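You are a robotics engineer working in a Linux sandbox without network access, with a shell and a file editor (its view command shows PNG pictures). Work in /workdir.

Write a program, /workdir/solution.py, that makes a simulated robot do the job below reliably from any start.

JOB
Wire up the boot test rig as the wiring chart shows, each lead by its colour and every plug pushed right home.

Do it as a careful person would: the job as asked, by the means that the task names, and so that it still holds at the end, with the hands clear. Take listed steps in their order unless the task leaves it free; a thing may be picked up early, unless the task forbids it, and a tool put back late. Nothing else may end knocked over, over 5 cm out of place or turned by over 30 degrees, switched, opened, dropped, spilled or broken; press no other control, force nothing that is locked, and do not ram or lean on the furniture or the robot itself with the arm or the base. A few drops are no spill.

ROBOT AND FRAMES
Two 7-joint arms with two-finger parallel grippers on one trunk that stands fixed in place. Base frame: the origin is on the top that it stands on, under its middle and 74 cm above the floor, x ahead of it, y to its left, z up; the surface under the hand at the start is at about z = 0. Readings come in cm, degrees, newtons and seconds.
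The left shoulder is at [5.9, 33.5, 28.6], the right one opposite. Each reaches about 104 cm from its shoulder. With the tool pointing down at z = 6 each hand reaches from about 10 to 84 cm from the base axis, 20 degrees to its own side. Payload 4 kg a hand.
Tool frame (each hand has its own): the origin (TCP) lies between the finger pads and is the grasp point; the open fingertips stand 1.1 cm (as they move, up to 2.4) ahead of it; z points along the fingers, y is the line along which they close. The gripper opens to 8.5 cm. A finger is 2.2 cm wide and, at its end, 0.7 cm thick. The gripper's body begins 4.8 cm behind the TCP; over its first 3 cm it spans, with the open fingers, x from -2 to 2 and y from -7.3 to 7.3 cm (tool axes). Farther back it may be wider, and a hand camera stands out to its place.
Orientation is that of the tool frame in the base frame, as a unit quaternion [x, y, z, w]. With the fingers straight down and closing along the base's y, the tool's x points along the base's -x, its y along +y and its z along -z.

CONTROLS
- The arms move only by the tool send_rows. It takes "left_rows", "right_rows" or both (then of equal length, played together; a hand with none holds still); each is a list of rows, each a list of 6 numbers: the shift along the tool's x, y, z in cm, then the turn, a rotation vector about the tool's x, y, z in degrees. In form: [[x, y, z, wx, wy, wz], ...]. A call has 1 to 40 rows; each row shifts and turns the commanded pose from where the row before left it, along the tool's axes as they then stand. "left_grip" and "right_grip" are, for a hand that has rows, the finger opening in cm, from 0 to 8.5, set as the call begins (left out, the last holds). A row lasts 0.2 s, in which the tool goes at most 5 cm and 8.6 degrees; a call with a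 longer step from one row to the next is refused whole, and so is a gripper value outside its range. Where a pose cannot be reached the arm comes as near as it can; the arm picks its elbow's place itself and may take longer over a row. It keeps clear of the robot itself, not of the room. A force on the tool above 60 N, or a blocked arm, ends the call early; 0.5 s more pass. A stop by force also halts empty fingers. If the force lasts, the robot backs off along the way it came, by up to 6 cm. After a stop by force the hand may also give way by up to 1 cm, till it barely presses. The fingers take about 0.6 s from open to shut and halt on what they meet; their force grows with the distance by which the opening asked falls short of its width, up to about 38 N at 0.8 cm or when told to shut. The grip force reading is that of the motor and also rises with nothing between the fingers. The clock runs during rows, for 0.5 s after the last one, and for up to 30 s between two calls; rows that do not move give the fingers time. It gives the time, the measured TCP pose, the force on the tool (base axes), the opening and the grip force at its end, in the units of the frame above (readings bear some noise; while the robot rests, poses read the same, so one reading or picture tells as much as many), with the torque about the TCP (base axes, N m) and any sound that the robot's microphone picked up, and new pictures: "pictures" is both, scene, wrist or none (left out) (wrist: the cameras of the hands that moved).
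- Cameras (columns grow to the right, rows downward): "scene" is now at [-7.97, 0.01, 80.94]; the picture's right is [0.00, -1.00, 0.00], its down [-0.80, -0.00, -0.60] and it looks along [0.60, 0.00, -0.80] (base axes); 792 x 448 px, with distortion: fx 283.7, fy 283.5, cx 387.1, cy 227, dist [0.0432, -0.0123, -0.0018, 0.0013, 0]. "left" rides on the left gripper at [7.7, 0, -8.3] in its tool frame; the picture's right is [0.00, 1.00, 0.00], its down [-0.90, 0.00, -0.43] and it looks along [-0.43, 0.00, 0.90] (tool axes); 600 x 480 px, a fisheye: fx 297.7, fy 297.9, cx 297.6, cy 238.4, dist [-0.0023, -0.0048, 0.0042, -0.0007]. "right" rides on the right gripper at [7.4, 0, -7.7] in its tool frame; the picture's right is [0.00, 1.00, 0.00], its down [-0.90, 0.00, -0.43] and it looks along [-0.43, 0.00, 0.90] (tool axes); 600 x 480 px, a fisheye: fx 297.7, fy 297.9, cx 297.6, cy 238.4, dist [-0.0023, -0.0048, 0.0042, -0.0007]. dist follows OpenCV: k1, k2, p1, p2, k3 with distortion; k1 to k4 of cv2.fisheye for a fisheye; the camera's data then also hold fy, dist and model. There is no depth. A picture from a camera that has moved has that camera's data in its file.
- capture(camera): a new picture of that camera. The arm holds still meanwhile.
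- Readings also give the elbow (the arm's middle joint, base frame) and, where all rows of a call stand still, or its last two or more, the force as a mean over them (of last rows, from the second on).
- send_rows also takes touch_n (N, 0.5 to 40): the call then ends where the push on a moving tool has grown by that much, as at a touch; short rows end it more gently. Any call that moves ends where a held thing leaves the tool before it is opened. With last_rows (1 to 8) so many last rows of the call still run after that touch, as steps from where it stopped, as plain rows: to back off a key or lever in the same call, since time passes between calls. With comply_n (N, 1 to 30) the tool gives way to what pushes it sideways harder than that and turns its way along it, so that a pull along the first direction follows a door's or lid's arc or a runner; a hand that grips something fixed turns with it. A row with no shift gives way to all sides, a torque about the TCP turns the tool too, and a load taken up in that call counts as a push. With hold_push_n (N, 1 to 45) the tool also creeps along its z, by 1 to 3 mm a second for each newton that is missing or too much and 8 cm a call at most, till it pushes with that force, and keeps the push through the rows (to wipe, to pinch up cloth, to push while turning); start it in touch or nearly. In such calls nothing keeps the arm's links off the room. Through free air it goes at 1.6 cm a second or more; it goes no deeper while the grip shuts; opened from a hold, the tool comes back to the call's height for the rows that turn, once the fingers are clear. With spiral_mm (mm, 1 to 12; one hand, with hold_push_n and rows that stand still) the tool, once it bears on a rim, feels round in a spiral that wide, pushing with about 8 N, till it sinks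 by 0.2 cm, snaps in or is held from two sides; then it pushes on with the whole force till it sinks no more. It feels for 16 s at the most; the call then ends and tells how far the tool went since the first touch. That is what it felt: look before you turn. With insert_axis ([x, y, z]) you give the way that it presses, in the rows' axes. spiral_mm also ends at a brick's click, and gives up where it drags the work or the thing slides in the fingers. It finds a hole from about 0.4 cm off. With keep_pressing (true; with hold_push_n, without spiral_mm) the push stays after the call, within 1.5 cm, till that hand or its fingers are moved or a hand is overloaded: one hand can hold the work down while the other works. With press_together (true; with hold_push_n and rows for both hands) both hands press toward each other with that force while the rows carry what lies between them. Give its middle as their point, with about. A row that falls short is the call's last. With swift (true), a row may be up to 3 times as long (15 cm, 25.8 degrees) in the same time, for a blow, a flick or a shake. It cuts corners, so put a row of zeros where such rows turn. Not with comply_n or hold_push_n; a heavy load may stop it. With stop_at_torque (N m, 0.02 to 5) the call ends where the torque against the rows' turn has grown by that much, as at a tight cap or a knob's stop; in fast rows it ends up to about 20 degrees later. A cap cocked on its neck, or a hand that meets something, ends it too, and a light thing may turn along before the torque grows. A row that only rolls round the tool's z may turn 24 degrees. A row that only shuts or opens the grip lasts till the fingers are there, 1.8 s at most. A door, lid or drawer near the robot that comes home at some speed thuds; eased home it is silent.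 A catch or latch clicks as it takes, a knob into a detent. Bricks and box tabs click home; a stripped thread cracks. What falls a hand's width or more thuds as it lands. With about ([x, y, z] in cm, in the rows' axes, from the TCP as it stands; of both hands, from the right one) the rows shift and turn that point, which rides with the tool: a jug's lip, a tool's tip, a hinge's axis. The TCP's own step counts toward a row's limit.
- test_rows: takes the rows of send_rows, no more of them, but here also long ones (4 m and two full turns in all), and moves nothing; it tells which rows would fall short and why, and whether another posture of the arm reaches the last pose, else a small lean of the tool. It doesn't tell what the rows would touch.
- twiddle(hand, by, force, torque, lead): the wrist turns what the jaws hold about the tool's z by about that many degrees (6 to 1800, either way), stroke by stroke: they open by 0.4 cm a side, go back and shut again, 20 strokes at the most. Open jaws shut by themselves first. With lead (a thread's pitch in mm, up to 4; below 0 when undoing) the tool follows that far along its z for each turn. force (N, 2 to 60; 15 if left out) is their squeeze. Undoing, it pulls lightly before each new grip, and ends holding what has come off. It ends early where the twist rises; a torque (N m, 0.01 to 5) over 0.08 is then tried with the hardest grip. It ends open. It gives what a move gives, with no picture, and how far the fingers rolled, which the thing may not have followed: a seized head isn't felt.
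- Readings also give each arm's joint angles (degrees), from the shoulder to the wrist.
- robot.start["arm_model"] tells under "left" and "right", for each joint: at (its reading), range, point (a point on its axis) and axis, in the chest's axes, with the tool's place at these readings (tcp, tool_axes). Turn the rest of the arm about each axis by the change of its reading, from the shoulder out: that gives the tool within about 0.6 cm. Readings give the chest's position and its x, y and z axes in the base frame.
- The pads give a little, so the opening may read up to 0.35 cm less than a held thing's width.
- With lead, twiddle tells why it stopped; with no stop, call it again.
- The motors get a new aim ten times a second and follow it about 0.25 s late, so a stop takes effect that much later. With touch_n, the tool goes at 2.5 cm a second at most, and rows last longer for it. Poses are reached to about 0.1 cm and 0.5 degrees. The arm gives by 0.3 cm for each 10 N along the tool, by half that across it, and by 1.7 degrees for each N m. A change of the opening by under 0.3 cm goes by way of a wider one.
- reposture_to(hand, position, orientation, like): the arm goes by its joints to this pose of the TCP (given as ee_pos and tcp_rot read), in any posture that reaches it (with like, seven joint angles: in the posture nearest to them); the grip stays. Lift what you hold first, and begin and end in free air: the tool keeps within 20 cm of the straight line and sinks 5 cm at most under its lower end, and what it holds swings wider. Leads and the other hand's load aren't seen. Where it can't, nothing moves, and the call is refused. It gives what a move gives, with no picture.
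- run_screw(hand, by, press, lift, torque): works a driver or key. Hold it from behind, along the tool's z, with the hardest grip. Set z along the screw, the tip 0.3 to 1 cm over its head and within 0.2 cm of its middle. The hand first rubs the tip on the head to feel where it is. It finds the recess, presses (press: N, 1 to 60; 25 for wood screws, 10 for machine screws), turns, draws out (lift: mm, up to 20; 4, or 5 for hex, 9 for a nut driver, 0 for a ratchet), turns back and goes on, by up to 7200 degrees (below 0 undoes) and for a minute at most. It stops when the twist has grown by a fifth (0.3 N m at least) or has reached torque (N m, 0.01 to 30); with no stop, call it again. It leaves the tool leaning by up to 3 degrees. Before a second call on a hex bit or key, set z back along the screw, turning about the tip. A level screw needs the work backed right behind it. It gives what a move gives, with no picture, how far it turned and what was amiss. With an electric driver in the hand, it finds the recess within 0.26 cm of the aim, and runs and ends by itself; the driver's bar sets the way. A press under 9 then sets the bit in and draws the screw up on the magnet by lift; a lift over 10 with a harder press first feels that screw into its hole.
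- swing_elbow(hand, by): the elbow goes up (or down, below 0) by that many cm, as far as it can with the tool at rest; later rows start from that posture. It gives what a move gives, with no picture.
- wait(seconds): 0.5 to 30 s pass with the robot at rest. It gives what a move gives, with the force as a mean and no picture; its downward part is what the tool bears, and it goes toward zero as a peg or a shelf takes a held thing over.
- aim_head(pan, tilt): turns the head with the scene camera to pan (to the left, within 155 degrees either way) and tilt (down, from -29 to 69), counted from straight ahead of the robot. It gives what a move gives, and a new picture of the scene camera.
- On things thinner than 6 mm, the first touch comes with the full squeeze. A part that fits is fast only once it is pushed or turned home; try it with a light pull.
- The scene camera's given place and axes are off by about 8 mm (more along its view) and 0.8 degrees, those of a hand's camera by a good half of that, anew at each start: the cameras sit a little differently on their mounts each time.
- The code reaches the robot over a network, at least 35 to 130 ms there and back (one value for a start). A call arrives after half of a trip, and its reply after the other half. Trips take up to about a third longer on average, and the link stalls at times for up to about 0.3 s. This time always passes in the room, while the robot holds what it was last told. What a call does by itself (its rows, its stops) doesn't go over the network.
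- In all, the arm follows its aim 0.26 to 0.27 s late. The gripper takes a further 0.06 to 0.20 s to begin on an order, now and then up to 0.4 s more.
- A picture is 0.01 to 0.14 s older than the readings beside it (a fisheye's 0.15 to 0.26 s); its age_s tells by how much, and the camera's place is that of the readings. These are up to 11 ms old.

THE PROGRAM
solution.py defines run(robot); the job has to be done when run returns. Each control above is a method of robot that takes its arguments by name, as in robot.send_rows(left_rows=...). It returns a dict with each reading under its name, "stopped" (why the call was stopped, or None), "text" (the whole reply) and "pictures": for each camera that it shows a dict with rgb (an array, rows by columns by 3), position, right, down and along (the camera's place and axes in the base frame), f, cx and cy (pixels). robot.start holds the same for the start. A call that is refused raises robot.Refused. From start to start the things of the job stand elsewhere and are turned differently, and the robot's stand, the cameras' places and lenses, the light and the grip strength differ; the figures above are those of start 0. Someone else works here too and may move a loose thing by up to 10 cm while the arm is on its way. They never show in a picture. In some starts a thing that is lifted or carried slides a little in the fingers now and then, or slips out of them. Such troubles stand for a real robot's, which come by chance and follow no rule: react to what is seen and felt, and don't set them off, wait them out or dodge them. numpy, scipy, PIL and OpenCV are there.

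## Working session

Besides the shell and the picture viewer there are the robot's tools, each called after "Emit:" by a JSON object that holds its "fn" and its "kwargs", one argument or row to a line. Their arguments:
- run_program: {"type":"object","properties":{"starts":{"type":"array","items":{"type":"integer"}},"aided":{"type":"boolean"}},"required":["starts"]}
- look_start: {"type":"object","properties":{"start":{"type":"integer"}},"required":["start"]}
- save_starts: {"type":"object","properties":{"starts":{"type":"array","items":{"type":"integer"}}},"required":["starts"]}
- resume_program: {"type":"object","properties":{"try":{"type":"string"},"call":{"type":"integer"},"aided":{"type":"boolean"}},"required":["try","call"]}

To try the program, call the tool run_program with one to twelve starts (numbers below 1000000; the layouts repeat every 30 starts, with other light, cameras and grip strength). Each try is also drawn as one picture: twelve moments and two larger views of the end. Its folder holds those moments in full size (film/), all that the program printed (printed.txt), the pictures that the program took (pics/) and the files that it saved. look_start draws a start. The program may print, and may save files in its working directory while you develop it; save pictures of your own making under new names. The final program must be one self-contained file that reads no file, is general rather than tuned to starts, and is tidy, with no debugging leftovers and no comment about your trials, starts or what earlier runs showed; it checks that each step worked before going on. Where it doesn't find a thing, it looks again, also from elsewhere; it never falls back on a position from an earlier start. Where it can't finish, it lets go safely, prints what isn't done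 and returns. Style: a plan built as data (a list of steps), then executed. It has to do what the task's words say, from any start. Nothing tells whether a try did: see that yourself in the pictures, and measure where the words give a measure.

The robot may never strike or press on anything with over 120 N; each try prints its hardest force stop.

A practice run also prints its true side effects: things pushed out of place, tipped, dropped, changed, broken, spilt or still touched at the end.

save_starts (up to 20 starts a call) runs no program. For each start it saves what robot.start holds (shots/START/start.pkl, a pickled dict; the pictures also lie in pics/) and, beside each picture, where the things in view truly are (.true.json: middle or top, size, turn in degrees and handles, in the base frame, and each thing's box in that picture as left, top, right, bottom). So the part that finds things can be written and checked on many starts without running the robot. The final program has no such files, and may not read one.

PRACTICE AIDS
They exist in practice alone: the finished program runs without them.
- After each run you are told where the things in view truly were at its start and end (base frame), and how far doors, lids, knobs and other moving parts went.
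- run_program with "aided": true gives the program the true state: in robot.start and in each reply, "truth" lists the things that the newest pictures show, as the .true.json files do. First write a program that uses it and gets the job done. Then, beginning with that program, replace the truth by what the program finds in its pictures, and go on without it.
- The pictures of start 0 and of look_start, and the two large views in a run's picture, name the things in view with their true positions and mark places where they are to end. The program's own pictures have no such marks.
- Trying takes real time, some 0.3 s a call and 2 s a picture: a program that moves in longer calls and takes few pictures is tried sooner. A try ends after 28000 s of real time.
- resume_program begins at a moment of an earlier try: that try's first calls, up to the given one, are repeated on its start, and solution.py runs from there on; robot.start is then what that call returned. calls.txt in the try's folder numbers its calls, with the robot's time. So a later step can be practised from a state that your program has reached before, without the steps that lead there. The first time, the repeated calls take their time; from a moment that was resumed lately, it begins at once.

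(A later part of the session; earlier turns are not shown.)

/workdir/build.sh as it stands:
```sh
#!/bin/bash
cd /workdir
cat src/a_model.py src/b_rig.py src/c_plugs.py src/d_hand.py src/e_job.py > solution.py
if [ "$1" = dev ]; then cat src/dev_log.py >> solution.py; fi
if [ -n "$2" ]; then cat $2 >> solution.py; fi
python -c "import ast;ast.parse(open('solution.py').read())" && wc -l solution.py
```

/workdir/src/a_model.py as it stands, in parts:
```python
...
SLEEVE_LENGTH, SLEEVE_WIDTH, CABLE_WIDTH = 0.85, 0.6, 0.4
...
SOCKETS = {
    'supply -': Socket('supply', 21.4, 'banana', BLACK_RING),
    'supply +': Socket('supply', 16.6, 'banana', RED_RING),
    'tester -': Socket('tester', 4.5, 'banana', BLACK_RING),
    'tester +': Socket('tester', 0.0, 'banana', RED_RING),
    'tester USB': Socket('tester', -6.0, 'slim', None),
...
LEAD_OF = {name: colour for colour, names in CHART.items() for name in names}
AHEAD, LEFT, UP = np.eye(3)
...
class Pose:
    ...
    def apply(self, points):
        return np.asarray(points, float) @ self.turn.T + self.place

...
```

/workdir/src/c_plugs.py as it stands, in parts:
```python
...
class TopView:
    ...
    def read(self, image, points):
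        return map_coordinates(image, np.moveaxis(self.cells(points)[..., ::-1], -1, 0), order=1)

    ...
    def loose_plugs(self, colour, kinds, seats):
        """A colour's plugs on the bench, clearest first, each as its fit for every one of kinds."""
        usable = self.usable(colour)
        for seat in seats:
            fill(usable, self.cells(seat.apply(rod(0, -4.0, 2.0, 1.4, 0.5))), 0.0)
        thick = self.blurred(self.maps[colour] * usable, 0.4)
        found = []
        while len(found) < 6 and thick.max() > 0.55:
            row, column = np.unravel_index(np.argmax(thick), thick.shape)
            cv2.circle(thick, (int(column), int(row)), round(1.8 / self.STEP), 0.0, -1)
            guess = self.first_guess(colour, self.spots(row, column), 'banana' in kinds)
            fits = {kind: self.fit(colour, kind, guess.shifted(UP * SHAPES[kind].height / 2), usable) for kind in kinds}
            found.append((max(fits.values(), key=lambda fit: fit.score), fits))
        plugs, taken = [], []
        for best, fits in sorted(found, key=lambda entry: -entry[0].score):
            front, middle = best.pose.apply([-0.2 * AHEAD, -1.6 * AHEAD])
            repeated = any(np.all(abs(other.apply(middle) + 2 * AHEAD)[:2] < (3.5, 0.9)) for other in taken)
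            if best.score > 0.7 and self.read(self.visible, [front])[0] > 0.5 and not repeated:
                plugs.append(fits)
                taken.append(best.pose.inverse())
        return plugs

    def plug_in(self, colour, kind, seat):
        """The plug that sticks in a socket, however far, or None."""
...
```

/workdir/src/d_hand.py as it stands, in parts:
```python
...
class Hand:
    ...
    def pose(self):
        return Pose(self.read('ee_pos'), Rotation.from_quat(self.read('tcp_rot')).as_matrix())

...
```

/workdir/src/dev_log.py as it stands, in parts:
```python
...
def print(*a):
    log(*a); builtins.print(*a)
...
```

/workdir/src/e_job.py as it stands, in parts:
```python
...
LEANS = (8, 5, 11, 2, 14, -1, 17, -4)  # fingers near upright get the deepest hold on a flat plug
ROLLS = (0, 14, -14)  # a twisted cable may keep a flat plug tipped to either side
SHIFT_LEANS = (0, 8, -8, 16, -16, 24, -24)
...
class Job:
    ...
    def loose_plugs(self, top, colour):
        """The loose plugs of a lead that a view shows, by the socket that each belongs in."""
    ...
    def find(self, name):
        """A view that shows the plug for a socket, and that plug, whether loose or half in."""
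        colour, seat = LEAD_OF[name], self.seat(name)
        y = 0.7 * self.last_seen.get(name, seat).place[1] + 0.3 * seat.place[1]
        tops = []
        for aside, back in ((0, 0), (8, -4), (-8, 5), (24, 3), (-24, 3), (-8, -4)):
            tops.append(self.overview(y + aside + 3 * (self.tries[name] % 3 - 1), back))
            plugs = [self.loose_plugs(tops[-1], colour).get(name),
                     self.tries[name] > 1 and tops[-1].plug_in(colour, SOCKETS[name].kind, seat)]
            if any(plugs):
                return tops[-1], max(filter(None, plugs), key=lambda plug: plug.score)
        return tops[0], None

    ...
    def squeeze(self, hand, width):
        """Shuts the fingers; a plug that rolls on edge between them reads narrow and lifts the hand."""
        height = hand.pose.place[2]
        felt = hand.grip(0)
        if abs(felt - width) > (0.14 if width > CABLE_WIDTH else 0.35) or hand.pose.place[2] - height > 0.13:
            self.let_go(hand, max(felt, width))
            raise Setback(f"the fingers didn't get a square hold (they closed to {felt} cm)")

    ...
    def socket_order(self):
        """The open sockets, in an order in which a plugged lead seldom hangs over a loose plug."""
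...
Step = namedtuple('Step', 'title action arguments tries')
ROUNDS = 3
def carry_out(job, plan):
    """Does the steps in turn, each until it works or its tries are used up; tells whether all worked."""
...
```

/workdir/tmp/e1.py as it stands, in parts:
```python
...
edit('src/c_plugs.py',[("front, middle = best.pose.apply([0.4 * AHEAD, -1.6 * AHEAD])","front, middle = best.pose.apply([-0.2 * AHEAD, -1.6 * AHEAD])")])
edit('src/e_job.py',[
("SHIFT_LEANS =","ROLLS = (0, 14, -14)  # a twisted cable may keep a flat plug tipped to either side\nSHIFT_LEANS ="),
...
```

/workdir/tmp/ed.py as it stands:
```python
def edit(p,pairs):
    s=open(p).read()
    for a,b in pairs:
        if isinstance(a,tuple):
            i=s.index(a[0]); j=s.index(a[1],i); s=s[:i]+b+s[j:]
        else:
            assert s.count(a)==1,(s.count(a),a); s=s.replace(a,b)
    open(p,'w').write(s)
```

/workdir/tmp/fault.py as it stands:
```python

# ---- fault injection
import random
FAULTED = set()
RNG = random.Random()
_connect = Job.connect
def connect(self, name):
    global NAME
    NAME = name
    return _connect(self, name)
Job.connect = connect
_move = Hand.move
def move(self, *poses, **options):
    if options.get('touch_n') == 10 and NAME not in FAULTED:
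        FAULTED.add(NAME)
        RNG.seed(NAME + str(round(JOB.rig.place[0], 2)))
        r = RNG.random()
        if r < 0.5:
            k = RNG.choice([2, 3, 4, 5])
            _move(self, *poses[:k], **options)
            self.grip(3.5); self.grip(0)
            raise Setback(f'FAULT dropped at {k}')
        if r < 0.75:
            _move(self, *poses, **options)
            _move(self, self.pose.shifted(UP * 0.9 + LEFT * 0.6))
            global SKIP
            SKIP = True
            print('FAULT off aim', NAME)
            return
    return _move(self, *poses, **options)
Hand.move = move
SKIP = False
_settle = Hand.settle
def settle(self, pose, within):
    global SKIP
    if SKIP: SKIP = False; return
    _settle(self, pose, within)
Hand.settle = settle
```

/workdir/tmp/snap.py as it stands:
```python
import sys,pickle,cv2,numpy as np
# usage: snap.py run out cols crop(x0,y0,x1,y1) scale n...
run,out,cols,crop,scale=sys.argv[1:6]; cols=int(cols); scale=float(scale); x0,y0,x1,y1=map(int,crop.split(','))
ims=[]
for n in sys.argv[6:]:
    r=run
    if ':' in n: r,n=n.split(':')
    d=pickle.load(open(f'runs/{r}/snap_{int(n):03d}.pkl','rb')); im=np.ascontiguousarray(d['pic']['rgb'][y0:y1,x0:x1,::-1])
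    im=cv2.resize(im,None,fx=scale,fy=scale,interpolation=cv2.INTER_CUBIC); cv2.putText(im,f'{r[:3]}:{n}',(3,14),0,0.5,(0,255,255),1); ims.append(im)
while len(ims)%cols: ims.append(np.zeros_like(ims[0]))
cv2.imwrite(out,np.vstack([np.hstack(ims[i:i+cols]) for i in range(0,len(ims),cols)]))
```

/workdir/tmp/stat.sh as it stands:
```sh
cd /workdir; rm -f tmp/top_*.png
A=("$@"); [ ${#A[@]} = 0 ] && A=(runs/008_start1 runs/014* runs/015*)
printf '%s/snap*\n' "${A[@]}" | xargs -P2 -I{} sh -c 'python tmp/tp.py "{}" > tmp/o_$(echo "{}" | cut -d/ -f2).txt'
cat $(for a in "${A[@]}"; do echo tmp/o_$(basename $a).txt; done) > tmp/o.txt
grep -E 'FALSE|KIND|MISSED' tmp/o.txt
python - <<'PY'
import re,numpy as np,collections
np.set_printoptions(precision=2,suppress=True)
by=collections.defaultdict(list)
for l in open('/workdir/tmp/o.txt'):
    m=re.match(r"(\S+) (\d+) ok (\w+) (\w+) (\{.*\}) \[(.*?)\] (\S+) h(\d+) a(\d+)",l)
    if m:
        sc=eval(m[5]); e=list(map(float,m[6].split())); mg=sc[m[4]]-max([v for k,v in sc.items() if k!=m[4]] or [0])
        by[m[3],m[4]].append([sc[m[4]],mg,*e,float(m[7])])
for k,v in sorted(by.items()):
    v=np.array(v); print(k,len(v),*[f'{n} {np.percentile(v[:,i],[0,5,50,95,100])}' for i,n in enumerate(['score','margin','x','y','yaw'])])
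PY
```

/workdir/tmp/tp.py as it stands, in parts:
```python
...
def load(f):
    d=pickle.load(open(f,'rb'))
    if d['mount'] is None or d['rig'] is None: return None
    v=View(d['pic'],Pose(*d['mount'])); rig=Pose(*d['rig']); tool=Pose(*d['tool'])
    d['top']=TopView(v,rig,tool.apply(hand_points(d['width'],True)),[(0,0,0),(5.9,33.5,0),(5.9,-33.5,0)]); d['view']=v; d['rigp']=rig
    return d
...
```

```bash
cd /workdir && cat > tmp/mkresume.py <<'EOF'
# usage: mkresume.py run call  -> tmp/res.py (overrides run to go on from that call)
import sys,pickle,glob
run,call=sys.argv[1],int(sys.argv[2])
t=[float(l.split()[1]) for l in open(f'runs/{run}/calls.txt') if l.split()[0]==str(call)][0]
S=[pickle.load(open(f,'rb')) for f in sorted(glob.glob(f'runs/{run}/snap*'))]
m={s['side']:s['mount'] for s in S if s['mount']}
s=[s for s in S if s['time']<=t+0.2][-1]
L=lambda p:f'Pose({p[0].tolist()}, {p[1].tolist()})'
open('tmp/res.py','w').write(f'''
def run(robot):
    start = dict(robot.start)
    if 'arm_model' not in start: robot.start['arm_model'] = {pickle.load(open('shots/0/start.pkl','rb'))['arm_model']!r}
    job = Job(robot)
    job.rig = {L(s['rig'])}
    job.hands[0].mount, job.hands[1].mount = {L(m['left'])}, {L(m['right'])}
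    job.seated = {s['seated']!r}
    job.working = min(job.hands, key=lambda h: h.pose.place[2])
    for _ in range(ROUNDS):
        wiring = [Step(f'Plug {{LEAD_OF[name]}} into {{name}}', job.connect, (name,), 5) for name in job.socket_order()]
        if wiring:
            carry_out(job, wiring + [Step('Look the plugs over', job.inspect, (), 2)])
    carry_out(job, [Step('Clear the hands', job.clear_hands, (), 2)])
    print('left', set(SOCKETS) - job.seated)
''')
print(t,s['seated'])
EOF
python tmp/mkresume.py 019_start67 314 && ./build.sh dev tmp/res.py
```

```text
530.4 {'tester +', 'supply +', 'supply -', 'tester -', 'meter OUT'}
1239 solution.py
```

Emit:
{"fn": "resume_program", "kwargs": {
  "try": "019_start67",
  "call": 314,
  "aided": true
}}

```text
start 67: the program ran to its end; ended at 807 s after 149 calls; force stops 0; side effects: none; picture: runs/022_start67/film.png
truly, at the start (base frame, cm): black lead middle [23.4, 20.9, 0.2]; black banana plug middle [34.3, 23.0, 0.6], turned -103.0 degrees; black banana plug middle [32.2, 14.2, 0.6], turned -103.0 degrees; red lead middle [23.4, -7.2, 0.2]; red banana plug middle [32.1, -0.4, 0.6], turned -76.0 degrees; red banana plug middle [34.4, -9.1, 0.6], turned -76.0 degrees; blue lead middle [14.1, -8.3, 0.3]; blue slim usb plug middle [24.1, -4.4, 0.5], turned -92.0 degrees; blue wide usb plug middle [23.6, -13.4, 0.5], turned -94.0 degrees; white lead middle [21.7, -36.2, 0.2]; white slim usb plug middle [27.5, -27.2, 0.4], turned -57.0 degrees; white wide usb plug middle [32.4, -34.7, 0.5], turned -57.0 degrees
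truly, at the end (base frame, cm): black lead middle [30.2, 10.4, 3.4]; black banana plug middle [39.0, 16.9, 5.0], turned -91.0 degrees; black banana plug middle [39.0, 0.0, 5.0], turned -91.0 degrees; red lead middle [29.8, 3.8, 2.5]; red banana plug middle [39.0, 12.1, 5.0], turned -90.0 degrees; red banana plug middle [39.0, -4.5, 5.0], turned -90.0 degrees; blue lead middle [29.5, -16.8, 2.7]; blue slim usb plug middle [38.5, -10.5, 5.1], turned -90.0 degrees; blue wide usb plug middle [38.6, -21.6, 5.0], turned -90.0 degrees; white lead middle [29.3, -32.4, 3.1]; white slim usb plug middle [38.5, -26.4, 5.1], turned -90.0 degrees; white wide usb plug middle [38.6, -38.5, 5.1], turned -90.0 degrees
Plug blue into tester USB: the fingers didn't get a square hold (they closed to 1.16 cm)
Plug blue into tester USB: its plug slipped out of the fingers
Plug blue into tester USB: its plug lay out of reach
Plug blue into tester USB: its plug slipped out of the fingers
Plug white into meter IN: its plug lay out of reach
left set()
```

```bash
cd /workdir && grep -v "loose_plugs" runs/022_start67/log.txt | cut -c1-175 | head -120
```

```text
   > socket_order 
     order ['tester USB', 'charger 5V', 'meter IN']
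   > connect tester USB 
   > overview -10.475574088797995 
      .  532.4 l n6 [ 38.8  -10.29  16.87] yaw 0 w 2.61 F [-0.1  0.3  0.4] q [ 26  57 -49  60  22  86 115]
      .  533.2 l n1 [ 38.79 -10.31  16.91] yaw 0 w 2.61 F [-0.5  0.1  0.1] q [ 26  57 -49  60  22  86 114] SNAP 1
     plug tester USB slim [29.87 -7.81  0.4 ] 2 score 0.99 true slim err [-0.06  0.07 -0.1 ] 1.0 tilt 90
      .  535.3 l n6 [27.74 -7.83 11.39] yaw 1 w 2.3 F [-0.1 -0.9 -0.2] q [ 41  39 -39 102  40  52  78]
      .  536.1 l n1 [27.78 -7.83 11.42] yaw 2 w 2.3 F [ 0.5  0.3 -0.6] q [ 41  38 -39 102  40  52  78] SNAP 2
   > take 1.3 
      .  538.1 l n5 [27.81 -7.87  4.05] yaw 2 w 2.3 F [-0.3 -0.6 -0.3] q [ 45  45 -33 105  48  43  70]
      .  539.7 l n5 [27.95 -7.83  2.77] yaw 3 w 2.3 F [ 0.5  0.3 -0.2] q [ 46  47 -31 105  49  41  69]
      .  540.6 l n1 [28.03 -7.84  2.79] yaw 3 w 1.61 F [ 0.3  0.8 -0.5] q [ 46  47 -31 105  49  41  69]
      .  542.2 l n5 [27.89 -7.91  2.57] yaw 3 w 1.61 F [-0.9  0.2  1.3] q [ 47  47 -31 106  50  40  68] STOP stopped in row 5 (left hand): the force on the tool changed by as 
      .  543.2 l n1 [27.91 -7.91  2.65] yaw 3 w 1.16 F [ 0.  -0.2  1.4] q [ 47  46 -31 106  50  40  68]
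      .  544.4 l n1 [27.9  -7.89  2.54] yaw 3 w 2.32 F [-0.6 -0.6  1.6] q [ 47  47 -31 106  50  40  68]
      .  546.1 l n5 [27.34 -7.93 10.45] yaw 3 w 2.32 F [ 1.  -0.3  0.7] q [ 43  39 -38 103  42  50  75]
Plug blue into tester USB: the fingers didn't get a square hold (they closed to 1.16 cm)
   > steady 
      .  547.4 l n1 [27.34 -7.93 10.45] yaw 3 w 2.65 F [-0.1 -0.4 -0.6] q [ 43  39 -38 103  42  50  75]
      .  548.2 l n1 [27.29 -8.   11.5 ] yaw 3 w 2.65 F [0.4 0.1 0.4] q [ 42  38 -38 102  40  51  76]
   > connect tester USB 
   > overview -5.6095422298418995 
      .  550.5 l n7 [39.25 -5.8  17.17] yaw -0 w 2.65 F [1.1 0.1 1. ] q [ 20  54 -50  67  21  84 117]
      .  551.3 l n1 [39.26 -5.79 17.16] yaw -0 w 2.65 F [0.6 0.  0.7] q [ 20  54 -50  67  21  84 117] SNAP 3
     plug tester USB slim [29.92 -7.91  0.4 ] 3 score 0.99 true slim err [-0.11  0.05 -0.1 ] 1.4 tilt 90
   > plug_in blue slim 
     in socket blue None
      .  553.7 l n7 [27.57 -8.3  11.3 ] yaw 1 w 2.31 F [ 0.3  1.2 -0.3] q [ 49  47 -37  87  38  72  80]
      .  554.4 l n1 [27.61 -8.28 11.34] yaw 2 w 2.31 F [ 0.3 -0.5  0.2] q [ 49  46 -37  87  38  72  80] SNAP 4
   > take 1.3 
      .  556.4 l n5 [28.02 -8.72  4.16] yaw 0 w 2.31 F [0.4 0.1 0.3] q [ 50  53 -34  88  42  65  78]
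      .  558.0 l n5 [27.91 -8.45  3.24] yaw 1 w 2.31 F [-0.1  0.9  0.3] q [ 51  54 -34  89  42  64  77]
      .  559.0 l n1 [27.91 -8.46  3.25] yaw 1 w 1.66 F [ 0.  -0.5  0. ] q [ 51  54 -34  89  42  64  77]
      .  560.8 l n6 [27.93 -8.5   2.77] yaw 1 w 1.66 F [ 0.9 -0.3  1.8] q [ 51  54 -33  90  43  63  76] STOP stopped in row 6 (left hand): the force on the tool changed by as 
      .  561.8 l n1 [27.93 -8.5   2.79] yaw 1 w 1.19 F [-0.1  0.4  2.3] q [ 51  54 -33  90  43  63  76]
     took True aim [27.98 -8.55  2.77]
      .  569.6 l n12 [ 36.71 -10.54   7.24] yaw -0 w 1.19 F [-0.3 -0.2 -1.3] q [ 37  49 -37  90  44  53  88]
      .  570.6 l n1 [ 36.7  -10.54   7.35] yaw 0 w 1.19 F [ 0.3  0.4 -0.7] q [ 37  48 -37  91  44  52  88]
   > push_home tester USB was_in=False 
      .  571.9 l n2 [ 37.4  -10.51   7.31] yaw 0 w 0.0 F [ 1.6 -0.1  0.6] q [ 37  49 -37  90  44  53  88] STOP stopped in row 2 (left hand): the held thing left the tool; the 
   > lay_aside tester USB 
Plug blue into tester USB: its plug slipped out of the fingers
   > steady 
      .  573.0 l n1 [ 37.4  -10.51   7.31] yaw 0 w 2.58 F [0.5 0.4 0.8] q [ 37  49 -37  90  44  53  88]
      .  574.4 l n3 [ 37.42 -10.51  11.51] yaw 0 w 2.58 F [ 0.2  0.  -0.2] q [ 36  45 -39  88  41  58  92]
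   > connect tester USB 
   > overview -13.496795714883175 
      .  576.4 l n7 [ 38.79 -13.55  16.97] yaw -0 w 2.58 F [-0.6 -0.7  0.3] q [ 30  60 -48  52  22  90 115]
      .  577.2 l n1 [ 38.89 -13.49  16.93] yaw 0 w 2.58 F [-0.5 -0.4  0.3] q [ 30  60 -48  52  22  90 115] SNAP 5
     plug tester USB slim [ 38.5  -14.79   0.4 ] -42 score 0.99 true slim err [-0.02  0.08 -0.1 ] 0.3 tilt 90
   > plug_in blue slim 
     in socket blue None
   > shift tester USB by_cable=False 
      .  588.5 l n8 [ 34.64 -11.49  16.57] yaw -41 w 2.58 F [ 0.1  0.5 -1.1] q [ 28  43 -53  90  44  61 129]
   > take 0.4 
      .  590.6 l n8 [ 34.94 -11.44   3.93] yaw -41 w 1.42 F [-0.3 -0.8 -0.8] q [ 33  53 -43  96  54  46 120]
      .  591.4 l n1 [ 34.74 -11.42   3.8 ] yaw -41 w 1.42 F [ 0.7 -0.1  0. ] q [ 32  53 -44  96  54  46 120]
      .  592.8 l n4 [ 34.64 -11.51   2.92] yaw -41 w 1.42 F [-1.   0.6 -0.1] q [ 34  54 -42  97  56  44 118]
      .  593.8 l n1 [ 34.65 -11.51   2.92] yaw -41 w 0.81 F [ 0.5 -0.8  0.2] q [ 34  54 -42  97  56  44 118]
      .  595.5 l n6 [ 34.73 -11.46   2.55] yaw -41 w 0.81 F [-0.7  0.1  1.5] q [ 34  54 -42  97  56  44 118] STOP stopped in row 6 (left hand): the force on the tool changed b
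      .  596.7 l n1 [ 34.73 -11.45   2.54] yaw -41 w 0.29 F [ 1.2 -0.1 -1.1] q [ 34  54 -42  97  56  44 118]
     took True aim [ 34.71 -11.46   2.49]
      .  600.6 l n7 [ 28.93 -16.63   3.27] yaw 1 w 0.29 F [ 0.5 -0.7 -0.8] q [ 51  53 -32  87  44  51  77]
      .  601.4 l n1 [ 28.93 -16.63   3.27] yaw 1 w 0.29 F [0.9 0.4 0. ] q [ 51  53 -32  87  44  51  77]
      .  603.1 l n5 [ 28.91 -16.57   2.54] yaw 1 w 0.29 F [0.5 0.7 0.6] q [ 51  54 -32  88  45  50  77] STOP stopped in row 5 (left hand): the force on the tool changed by as 
      .  604.6 l n1 [ 28.99 -16.57   2.56] yaw 1 w 1.35 F [ 0.5  0.8 -0.3] q [ 51  54 -32  87  45  50  77]
      .  606.3 l n5 [ 28.38 -16.54  10.59] yaw 1 w 1.35 F [-0.6  0.3 -0.6] q [ 50  47 -36  85  40  59  81]
   < shift cpu 8.9
Plug blue into tester USB: its plug lay out of reach
   > steady 
      .  607.3 l n1 [ 28.37 -16.55  10.58] yaw 1 w 2.59 F [-0.4 -0.3 -0.3] q [ 50  47 -36  85  40  59  81]
      .  608.2 l n1 [ 28.34 -16.52  11.44] yaw 1 w 2.59 F [-0.6 -0.6 -0.2] q [ 49  46 -36  85  39  60  81]
   > connect tester USB 
   > overview -13.493703207931471 
      .  610.2 l n6 [ 38.81 -13.49  17.01] yaw -0 w 2.59 F [0.1 0.  0.4] q [ 30  59 -47  52  21  89 115]
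      .  611.0 l n1 [ 38.79 -13.5   17.01] yaw -0 w 2.59 F [ 0.1 -0.5  0.1] q [ 31  59 -47  52  21  89 115] SNAP 6
     plug tester USB slim [ 33.86 -16.81   0.4 ] -4 score 0.99 true slim err [ 0.04  0.02 -0.1 ] 0.6 tilt 90
   > plug_in blue slim 
     in socket blue None
      .  613.3 l n7 [ 31.82 -16.1   11.52] yaw -2 w 2.27 F [ 0.9 -0.1  0.7] q [ 39  41 -37  97  41  38  88]
      .  614.1 l n1 [ 31.86 -16.08  11.57] yaw -2 w 2.27 F [0.3 0.4 0.3] q [ 39  41 -37  97  41  38  88] SNAP 7
   > take 1.3 
      .  616.1 l n5 [ 31.8  -16.04   4.15] yaw -2 w 2.27 F [ 0.7 -0.2  1. ] q [ 44  47 -29 101  48  27  80]
      .  617.5 l n4 [ 31.81 -16.04   3.12] yaw -2 w 2.27 F [-0.7  0.2  0. ] q [ 44  48 -27 101  49  26  79]
      .  618.4 l n1 [ 31.81 -16.04   3.23] yaw -2 w 1.57 F [ 0.2 -1.  -0.4] q [ 44  48 -28 101  49  26  79]
      .  620.1 l n6 [ 31.8  -16.16   2.78] yaw -2 w 1.57 F [ 0.  -0.9  0.3] q [ 45  48 -27 101  49  25  78] STOP stopped in row 6 (left hand): the force on the tool changed by
      .  621.3 l n1 [ 31.8  -16.16   2.79] yaw -2 w 1.29 F [-0.5  0.8 -0.6] q [ 45  48 -27 101  49  25  78]
     took True aim [ 31.79 -16.09   2.77]
      .  628.6 l n10 [ 36.53 -10.49   7.26] yaw -0 w 1.29 F [-0.3 -0.3  0.5] q [ 40  47 -33  91  41  51  90]
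      .  629.5 l n1 [ 36.78 -10.48   7.43] yaw -0 w 1.29 F [-0.5  0.2  0.4] q [ 40  47 -33  91  41  51  90]
      .  630.3 l n1 [ 36.77 -10.48   7.4 ] yaw 0 w 1.29 F [ 0.4  0.  -0.4] q [ 39  47 -33  91  41  51  90]
   > push_home tester USB was_in=False 
      .  634.8 l n2 [ 38.85 -10.77   7.87] yaw -1 w 0.01 F [-0.5  0.1  0.4] q [ 34  52 -37  81  35  59 101] STOP stopped in row 2 (left hand): it sank and bears again, or is h
   > lay_aside tester USB 
Plug blue into tester USB: its plug slipped out of the fingers
   > steady 
      .  635.8 l n1 [ 38.83 -10.79   7.87] yaw -1 w 2.61 F [-0.7 -0.8  0.4] q [ 34  52 -37  81  35  59 101]
      .  636.8 l n2 [ 38.83 -10.87  11.47] yaw -1 w 2.61 F [ 0.  -0.8  0.6] q [ 33  49 -39  79  33  64 103]
   > connect tester USB 
   > overview -7.665602703277122 
      .  638.6 l n6 [39.1  -7.62 17.09] yaw -0 w 2.61 F [ 0.2  0.2 -0.9] q [ 23  54 -46  65  19  84 118]
      .  639.4 l n1 [39.1  -7.63 17.06] yaw -0 w 2.61 F [ 0.2 -0.4 -0.1] q [ 23  54 -46  64  19  84 118] SNAP 8
     plug tester USB slim [ 39.88 -10.96   0.4 ] 0 score 0.87 true slim err [-0.04 -0.44 -4.5 ] 1.3 tilt 93
   > plug_in blue slim 
     in socket blue (np.float32(0.93), 0.0, 'true slim err [0.06 0.05 0.12] 1.0 tilt 93')
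   > push_again tester USB 
      .  641.8 l n8 [ 37.67 -10.36   8.66] yaw 0 w 2.3 F [ 0.9 -0.1  0.3] q [ 38  47 -34  88  40  54  93]
      .  643.4 l n5 [ 37.68 -10.57   6.84] yaw 0 w 2.3 F [-0.9 -0.2 -0.4] q [ 39  48 -33  90  42  50  90]
      .  644.6 l n1 [ 37.66 -10.5    6.85] yaw 0 w 1.27 F [-1.4  2.2  0.6] q [ 39  48 -33  90  42  51  90]
   > push_home tester USB was_in=True 
      .  658.7 l n2 [ 37.9  -10.52   7.13] yaw -0 w 1.27 F [-0.9  0.8  0.2] q [ 35  51 -36  84  36  58  99] STOP stopped in row 2 (left hand): it sank and bears again, or is h
      .  660.3 l n12 [ 37.9  -10.52   7.13] yaw -0 w 1.27 F [ 0.8  0.4 -0.6] q [ 35  51 -37  84  36  58  99] STOP stopped in row 5 (left hand): the force on the tool changed b
      .  661.3 l n1 [ 37.9  -10.52   7.13] yaw -0 w 2.3 F [-0.2  0.   0.5] q [ 35  51 -37  84  36  58  99]
      .  663.0 l n5 [ 37.37 -10.49  15.27] yaw -0 w 2.3 F [0.1 0.5 0.1] q [ 34  45 -40  80  32  67 102]
   > connect charger 5V 
   > overview -38.475571904747234 
   > park left
      .  665.8 l n7 [41.73  0.04 39.71] yaw -0 w 2.99 F [ 0.8 -0.6 -0.5] q [ 21  30 -46  58  24 100 122]
      .  670.5 r n9 [ 38.95 -38.53  16.9 ] yaw -18 w 2.62 F [-0.1 -0.6  0.3] q [-21  29 -14 101   3  71 168]
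```

```bash
cd /workdir && cat runs/01[7-9]*/log.txt runs/02*/log.txt | grep "in socket" | grep -v None | python -c "
import sys,re,collections,numpy as np
by=collections.defaultdict(list)
for l in sys.stdin:
    m=re.search(r'in socket (\w+) \((?:np.float\d+\()?([\d.]+)\)?, ([\d.]+), .true (\w+) err \[(.*?)\]',l)
    if not m: print(l); continue
    e=np.array(m[5].split(),float)
    by[m[1],abs(e[2])<1 and np.linalg.norm(e)<2].append(float(m[2]))
for k,v in sorted(by.items()): print(k,len(v),np.percentile(v,[0,5,25,50,95,100]).round(2))
"; bash tmp/stat.sh runs/019_start67 runs/019_start86 runs/017_start31 runs/017_start70 runs/017_start39 runs/017_start42 2>&1 | cut -c1-220
```

```text
('black', np.True_) 47 [0.83 0.86 0.89 0.92 0.95 0.96]
('blue', np.True_) 52 [0.89 0.94 0.95 0.97 0.99 0.99]
('red', np.True_) 50 [0.92 0.92 0.95 0.96 0.97 0.98]
('white', np.False_) 3 [0.67 0.68 0.71 0.75 0.76 0.76]
('white', np.True_) 49 [0.88 0.9  0.92 0.94 0.96 0.97]
019_start67 016 MISSED black banana [33.17 13.98  0.6 ]
019_start86 033 MISSED black banana [33.69 17.02  0.6 ]
019_start86 033 KIND white wide {'slim': 0.73, 'wide': 0.52} [0.13 0.14] -3.2 h27 a43 
019_start86 036 KIND white wide {'slim': 0.78, 'wide': 0.76} [-0.41 -0.06] 0.1 h19 a49 
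017_start31 014 KIND blue wide {'slim': 0.97, 'wide': 0.88} [-0.   0.2] 2.9 h27 a44 
017_start31 018 FALSE blue slim {'slim': 0.77, 'wide': 0.69} [-1.04  0.24] 2.9 h27 a44 [38.66 -8.73  0.4 ]
017_start70 026 MISSED blue slim [27.92 12.77  0.6 ]
017_start70 027 MISSED blue slim [27.92 12.77  0.6 ]
017_start70 044 FALSE black banana {'banana': 0.78} [  4.19 -43.31] -6.9 h25 a17 [ 39.19 -28.31   0.6 ]
017_start70 045 FALSE blue slim {'slim': 0.91, 'wide': 0.93} [ 0.11 -1.71] 3.7 h27 a22 [34.68  2.74  0.45]
('black', 'banana') 120 score [0.72 0.77 0.93 0.98 0.99] margin [0.72 0.77 0.93 0.98 0.99] x [-0.72 -0.14  0.04  0.14  0.22] y [-0.65 -0.11  0.01  0.14  0.16] yaw [-6.2 -1.4  0.6  2.8  3.6]
('blue', 'slim') 113 score [0.85 0.96 0.99 0.99 1.  ] margin [0.03 0.05 0.09 0.12 0.14] x [-0.65 -0.18  0.    0.19  0.27] y [-0.14 -0.06  0.04  0.16  0.26] yaw [-5.6  -1.92  0.4   3.42  4.8 ]
('blue', 'wide') 59 score [0.97 0.97 0.99 0.99 0.99] margin [0.   0.06 0.11 0.15 0.23] x [-0.24 -0.2  -0.02  0.13  0.18] y [-0.12 -0.08  0.03  0.12  0.14] yaw [-2.8  -1.71 -0.7   0.2   1.  ]
('red', 'banana') 75 score [0.79 0.9  0.98 0.99 0.99] margin [0.79 0.9  0.98 0.99 0.99] x [-0.18 -0.15  0.02  0.16  0.23] y [-0.24 -0.04  0.05  0.13  0.16] yaw [-5.   -0.83 -0.2   0.56  2.7 ]
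('white', 'slim') 71 score [0.84 0.85 0.95 0.97 0.98] margin [0.03 0.06 0.1  0.13 0.21] x [-0.15 -0.1   0.13  0.62  0.71] y [-0.19 -0.06  0.06  0.14  0.15] yaw [-1.   -0.9   0.4   1.65  2.4 ]
('white', 'wide') 46 score [0.86 0.93 0.97 0.98 0.98] margin [0.09 0.09 0.11 0.15 0.19] x [-0.17 -0.1   0.08  0.27  0.6 ] y [-0.07 -0.05  0.07  0.15  0.21] yaw [-1.2  -0.78  0.35  1.25  1.8 ]
```

```bash
cd /workdir && cat > tmp/e2.py <<'EOF'
import sys; sys.path.insert(0,'tmp')
from ed import edit
edit('src/e_job.py',[
("ROLLS = (0, 14, -14)","ROLLS = (0, 12, -12)"),
("""            plugs = [self.loose_plugs(tops[-1], colour).get(name),
                     self.tries[name] > 1 and tops[-1].plug_in(colour, SOCKETS[name].kind, seat)]
            if any(plugs):
                return tops[-1], max(filter(None, plugs), key=lambda plug: plug.score)
""","""            loose = self.loose_plugs(tops[-1], colour).get(name)
            stuck = self.tries[name] > 1 and tops[-1].plug_in(colour, SOCKETS[name].kind, seat)
            if loose or stuck:
                return tops[-1], stuck if stuck and (not loose or stuck.score > loose.score - 0.15) else loose
"""),
("""        if abs(felt - width) > (0.14 if width > CABLE_WIDTH else 0.35) or hand.pose.place[2] - height > 0.13:
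""","""        least, most = (width - 0.105, width + 0.14) if width > CABLE_WIDTH else (0.05, width + 0.35)
        if not least < felt < most or hand.pose.place[2] - height > 0.13:
"""),
])
EOF
python tmp/e2.py; cat tmp/tp.py | head -40; python tmp/snap.py 017_start70 tmp/v.png 2 0,0,600,480 1 44 45 017_start31:18 019_start86:33
```

```text
import pickle,sys,glob,time
for f in ('a_model','b_rig','c_plugs','d_hand'): exec(open(f'src/{f}.py').read())
np.set_printoptions(precision=2,suppress=True,linewidth=200)
FRONT = {'banana': 1.0, 'wide': 1.33, 'slim': 1.43}
def true_plugs(truth):
    out=[]
    for t in truth:
        w=t['name'].split()
        if w[-1]=='plug':
            turn=turned(t['yaw']+90); out.append((w[0],w[1],Pose(np.array(t['centre'])+turn[:,0]*FRONT[w[1]],turn),t))
    return out
def load(f):
    d=pickle.load(open(f,'rb'))
    if d['mount'] is None or d['rig'] is None: return None
    v=View(d['pic'],Pose(*d['mount'])); rig=Pose(*d['rig']); tool=Pose(*d['tool'])
    d['top']=TopView(v,rig,tool.apply(hand_points(d['width'],True)),[(0,0,0),(5.9,33.5,0),(5.9,-33.5,0)]); d['view']=v; d['rigp']=rig
    return d
def finger_points(opening):
    p=hand_points(opening); return p[p[:,2]>-7.1][p[p[:,2]>-7.1][:,0]<3]
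def draw(top,plugs):
    m=top.maps; im=np.zeros(top.visible.shape+(3,),np.float32)+top.visible[...,None]*110
    for c,col in (('red',(0,0,255)),('blue',(255,80,0)),('black',(0,0,0)),('white',(255,255,255))): im+=m[c][...,None]*(np.array(col)-im)
    im=im.astype(np.uint8)
    for p in plugs:
        for part in plug_parts(p.kind)[:2]:
            cv2.polylines(im,[cv2.convexHull(np.round(top.cells(p.pose.apply(part))*16).astype(np.int32))],True,(0,255,0),1,cv2.LINE_AA,4)
    return im
if __name__=='__main__':
  for f in sorted(sum([glob.glob(a) for a in sys.argv[1:]],[])):
    t0=time.time(); d=load(f)
    if d is None or d['tool'][0][2]<8 or d['width']<1.9: continue
    top=d['top']; T=true_plugs(d['pic']['truth']); allp=[]
    for colour,names in CHART.items():
        kinds=sorted({SOCKETS[n].kind for n in names})
        seated=[d['rigp']@Pose(socket_spot(n)) for n in d['seated']]
        used=set()
        for fits in top.loose_plugs(colour,kinds,seated):
            p=max(fits.values(),key=lambda p:p.score); allp.append(p)
            i=min(range(len(T)),key=lambda i:T[i][2].distance(p.pose)+100*(T[i][0]!=colour)); t=T[i]
            e=(t[2].inverse()@p.pose); bad=np.linalg.norm(e.place)>1 or abs(e.yaw)>20
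```

View /workdir/tmp/v.png

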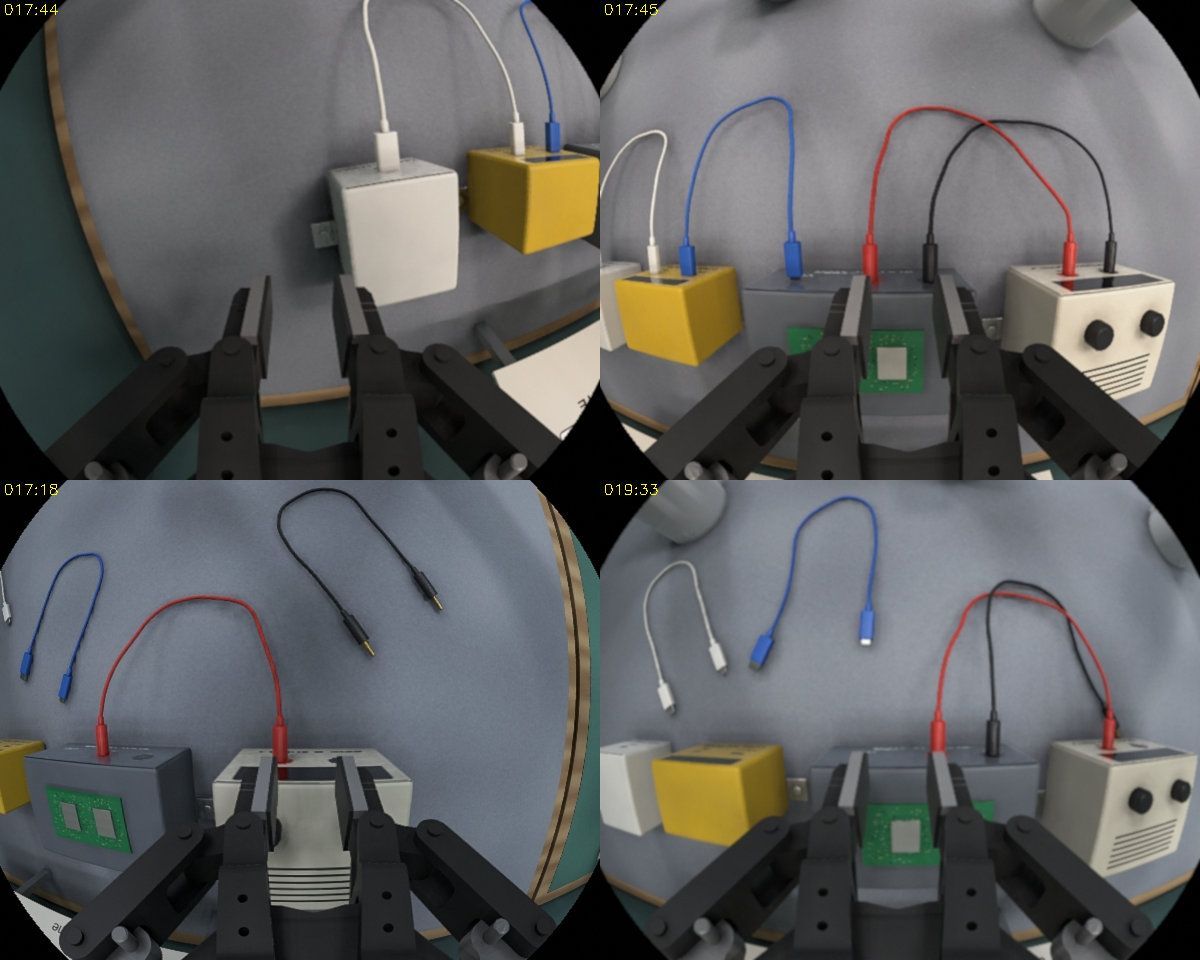

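```bash
cd /workdir && cat > tmp/e3.py <<'EOF'
import sys; sys.path.insert(0,'tmp')
from ed import edit
edit('src/c_plugs.py',[
(("            front, middle = best.pose.apply(","                plugs.append(fits)"),
"""            middle = best.pose.apply(-1.6 * AHEAD)
            repeated = any(np.all(abs(other.apply(middle) + 2 * AHEAD)[:2] < (3.5, 0.9)) for other in taken)
            front_in_view = self.read(self.visible, best.pose.apply([-0.2 * AHEAD, 0.4 * AHEAD])).mean()
            if best.score > 1 - 0.3 * front_in_view and not repeated:
"""),
])
EOF
python tmp/e3.py; bash tmp/stat.sh runs/019_start67 runs/019_start86 runs/017_start31 runs/017_start70 2>&1 | cut -c1-120 | head -12; ./build.sh dev tmp/fault.py
```

```text
019_start67 016 MISSED black banana [33.17 13.98  0.6 ]
019_start86 033 MISSED black banana [33.69 17.02  0.6 ]
019_start86 033 KIND white wide {'slim': 0.73, 'wide': 0.52} [0.13 0.14] -3.2 h27 a43 
017_start31 014 KIND blue wide {'slim': 0.97, 'wide': 0.88} [-0.   0.2] 2.9 h27 a44 
017_start31 018 FALSE blue slim {'slim': 0.77, 'wide': 0.69} [-1.04  0.24] 2.9 h27 a44 [38.66 -8.73  0.4 ]
017_start70 026 MISSED blue slim [27.92 12.77  0.6 ]
017_start70 027 MISSED blue slim [27.92 12.77  0.6 ]
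017_start70 044 FALSE black banana {'banana': 0.78} [  4.19 -43.31] -6.9 h25 a17 [ 39.19 -28.31   0.6 ]
017_start70 045 FALSE blue slim {'slim': 0.91, 'wide': 0.93} [ 0.11 -1.71] 3.7 h27 a22 [34.68  2.74  0.45]
('black', 'banana') 95 score [0.72 0.77 0.93 0.98 0.99] margin [0.72 0.77 0.93 0.98 0.99] x [-0.72 -0.14  0.04  0.13  0.
('blue', 'slim') 97 score [0.85 0.96 0.99 0.99 1.  ] margin [0.03 0.05 0.09 0.12 0.14] x [-0.65 -0.18  0.    0.19  0.27]
('blue', 'wide') 44 score [0.97 0.97 0.99 0.99 0.99] margin [0.05 0.06 0.11 0.16 0.23] x [-0.24 -0.21 -0.01  0.13  0.16]
1264 solution.py
```

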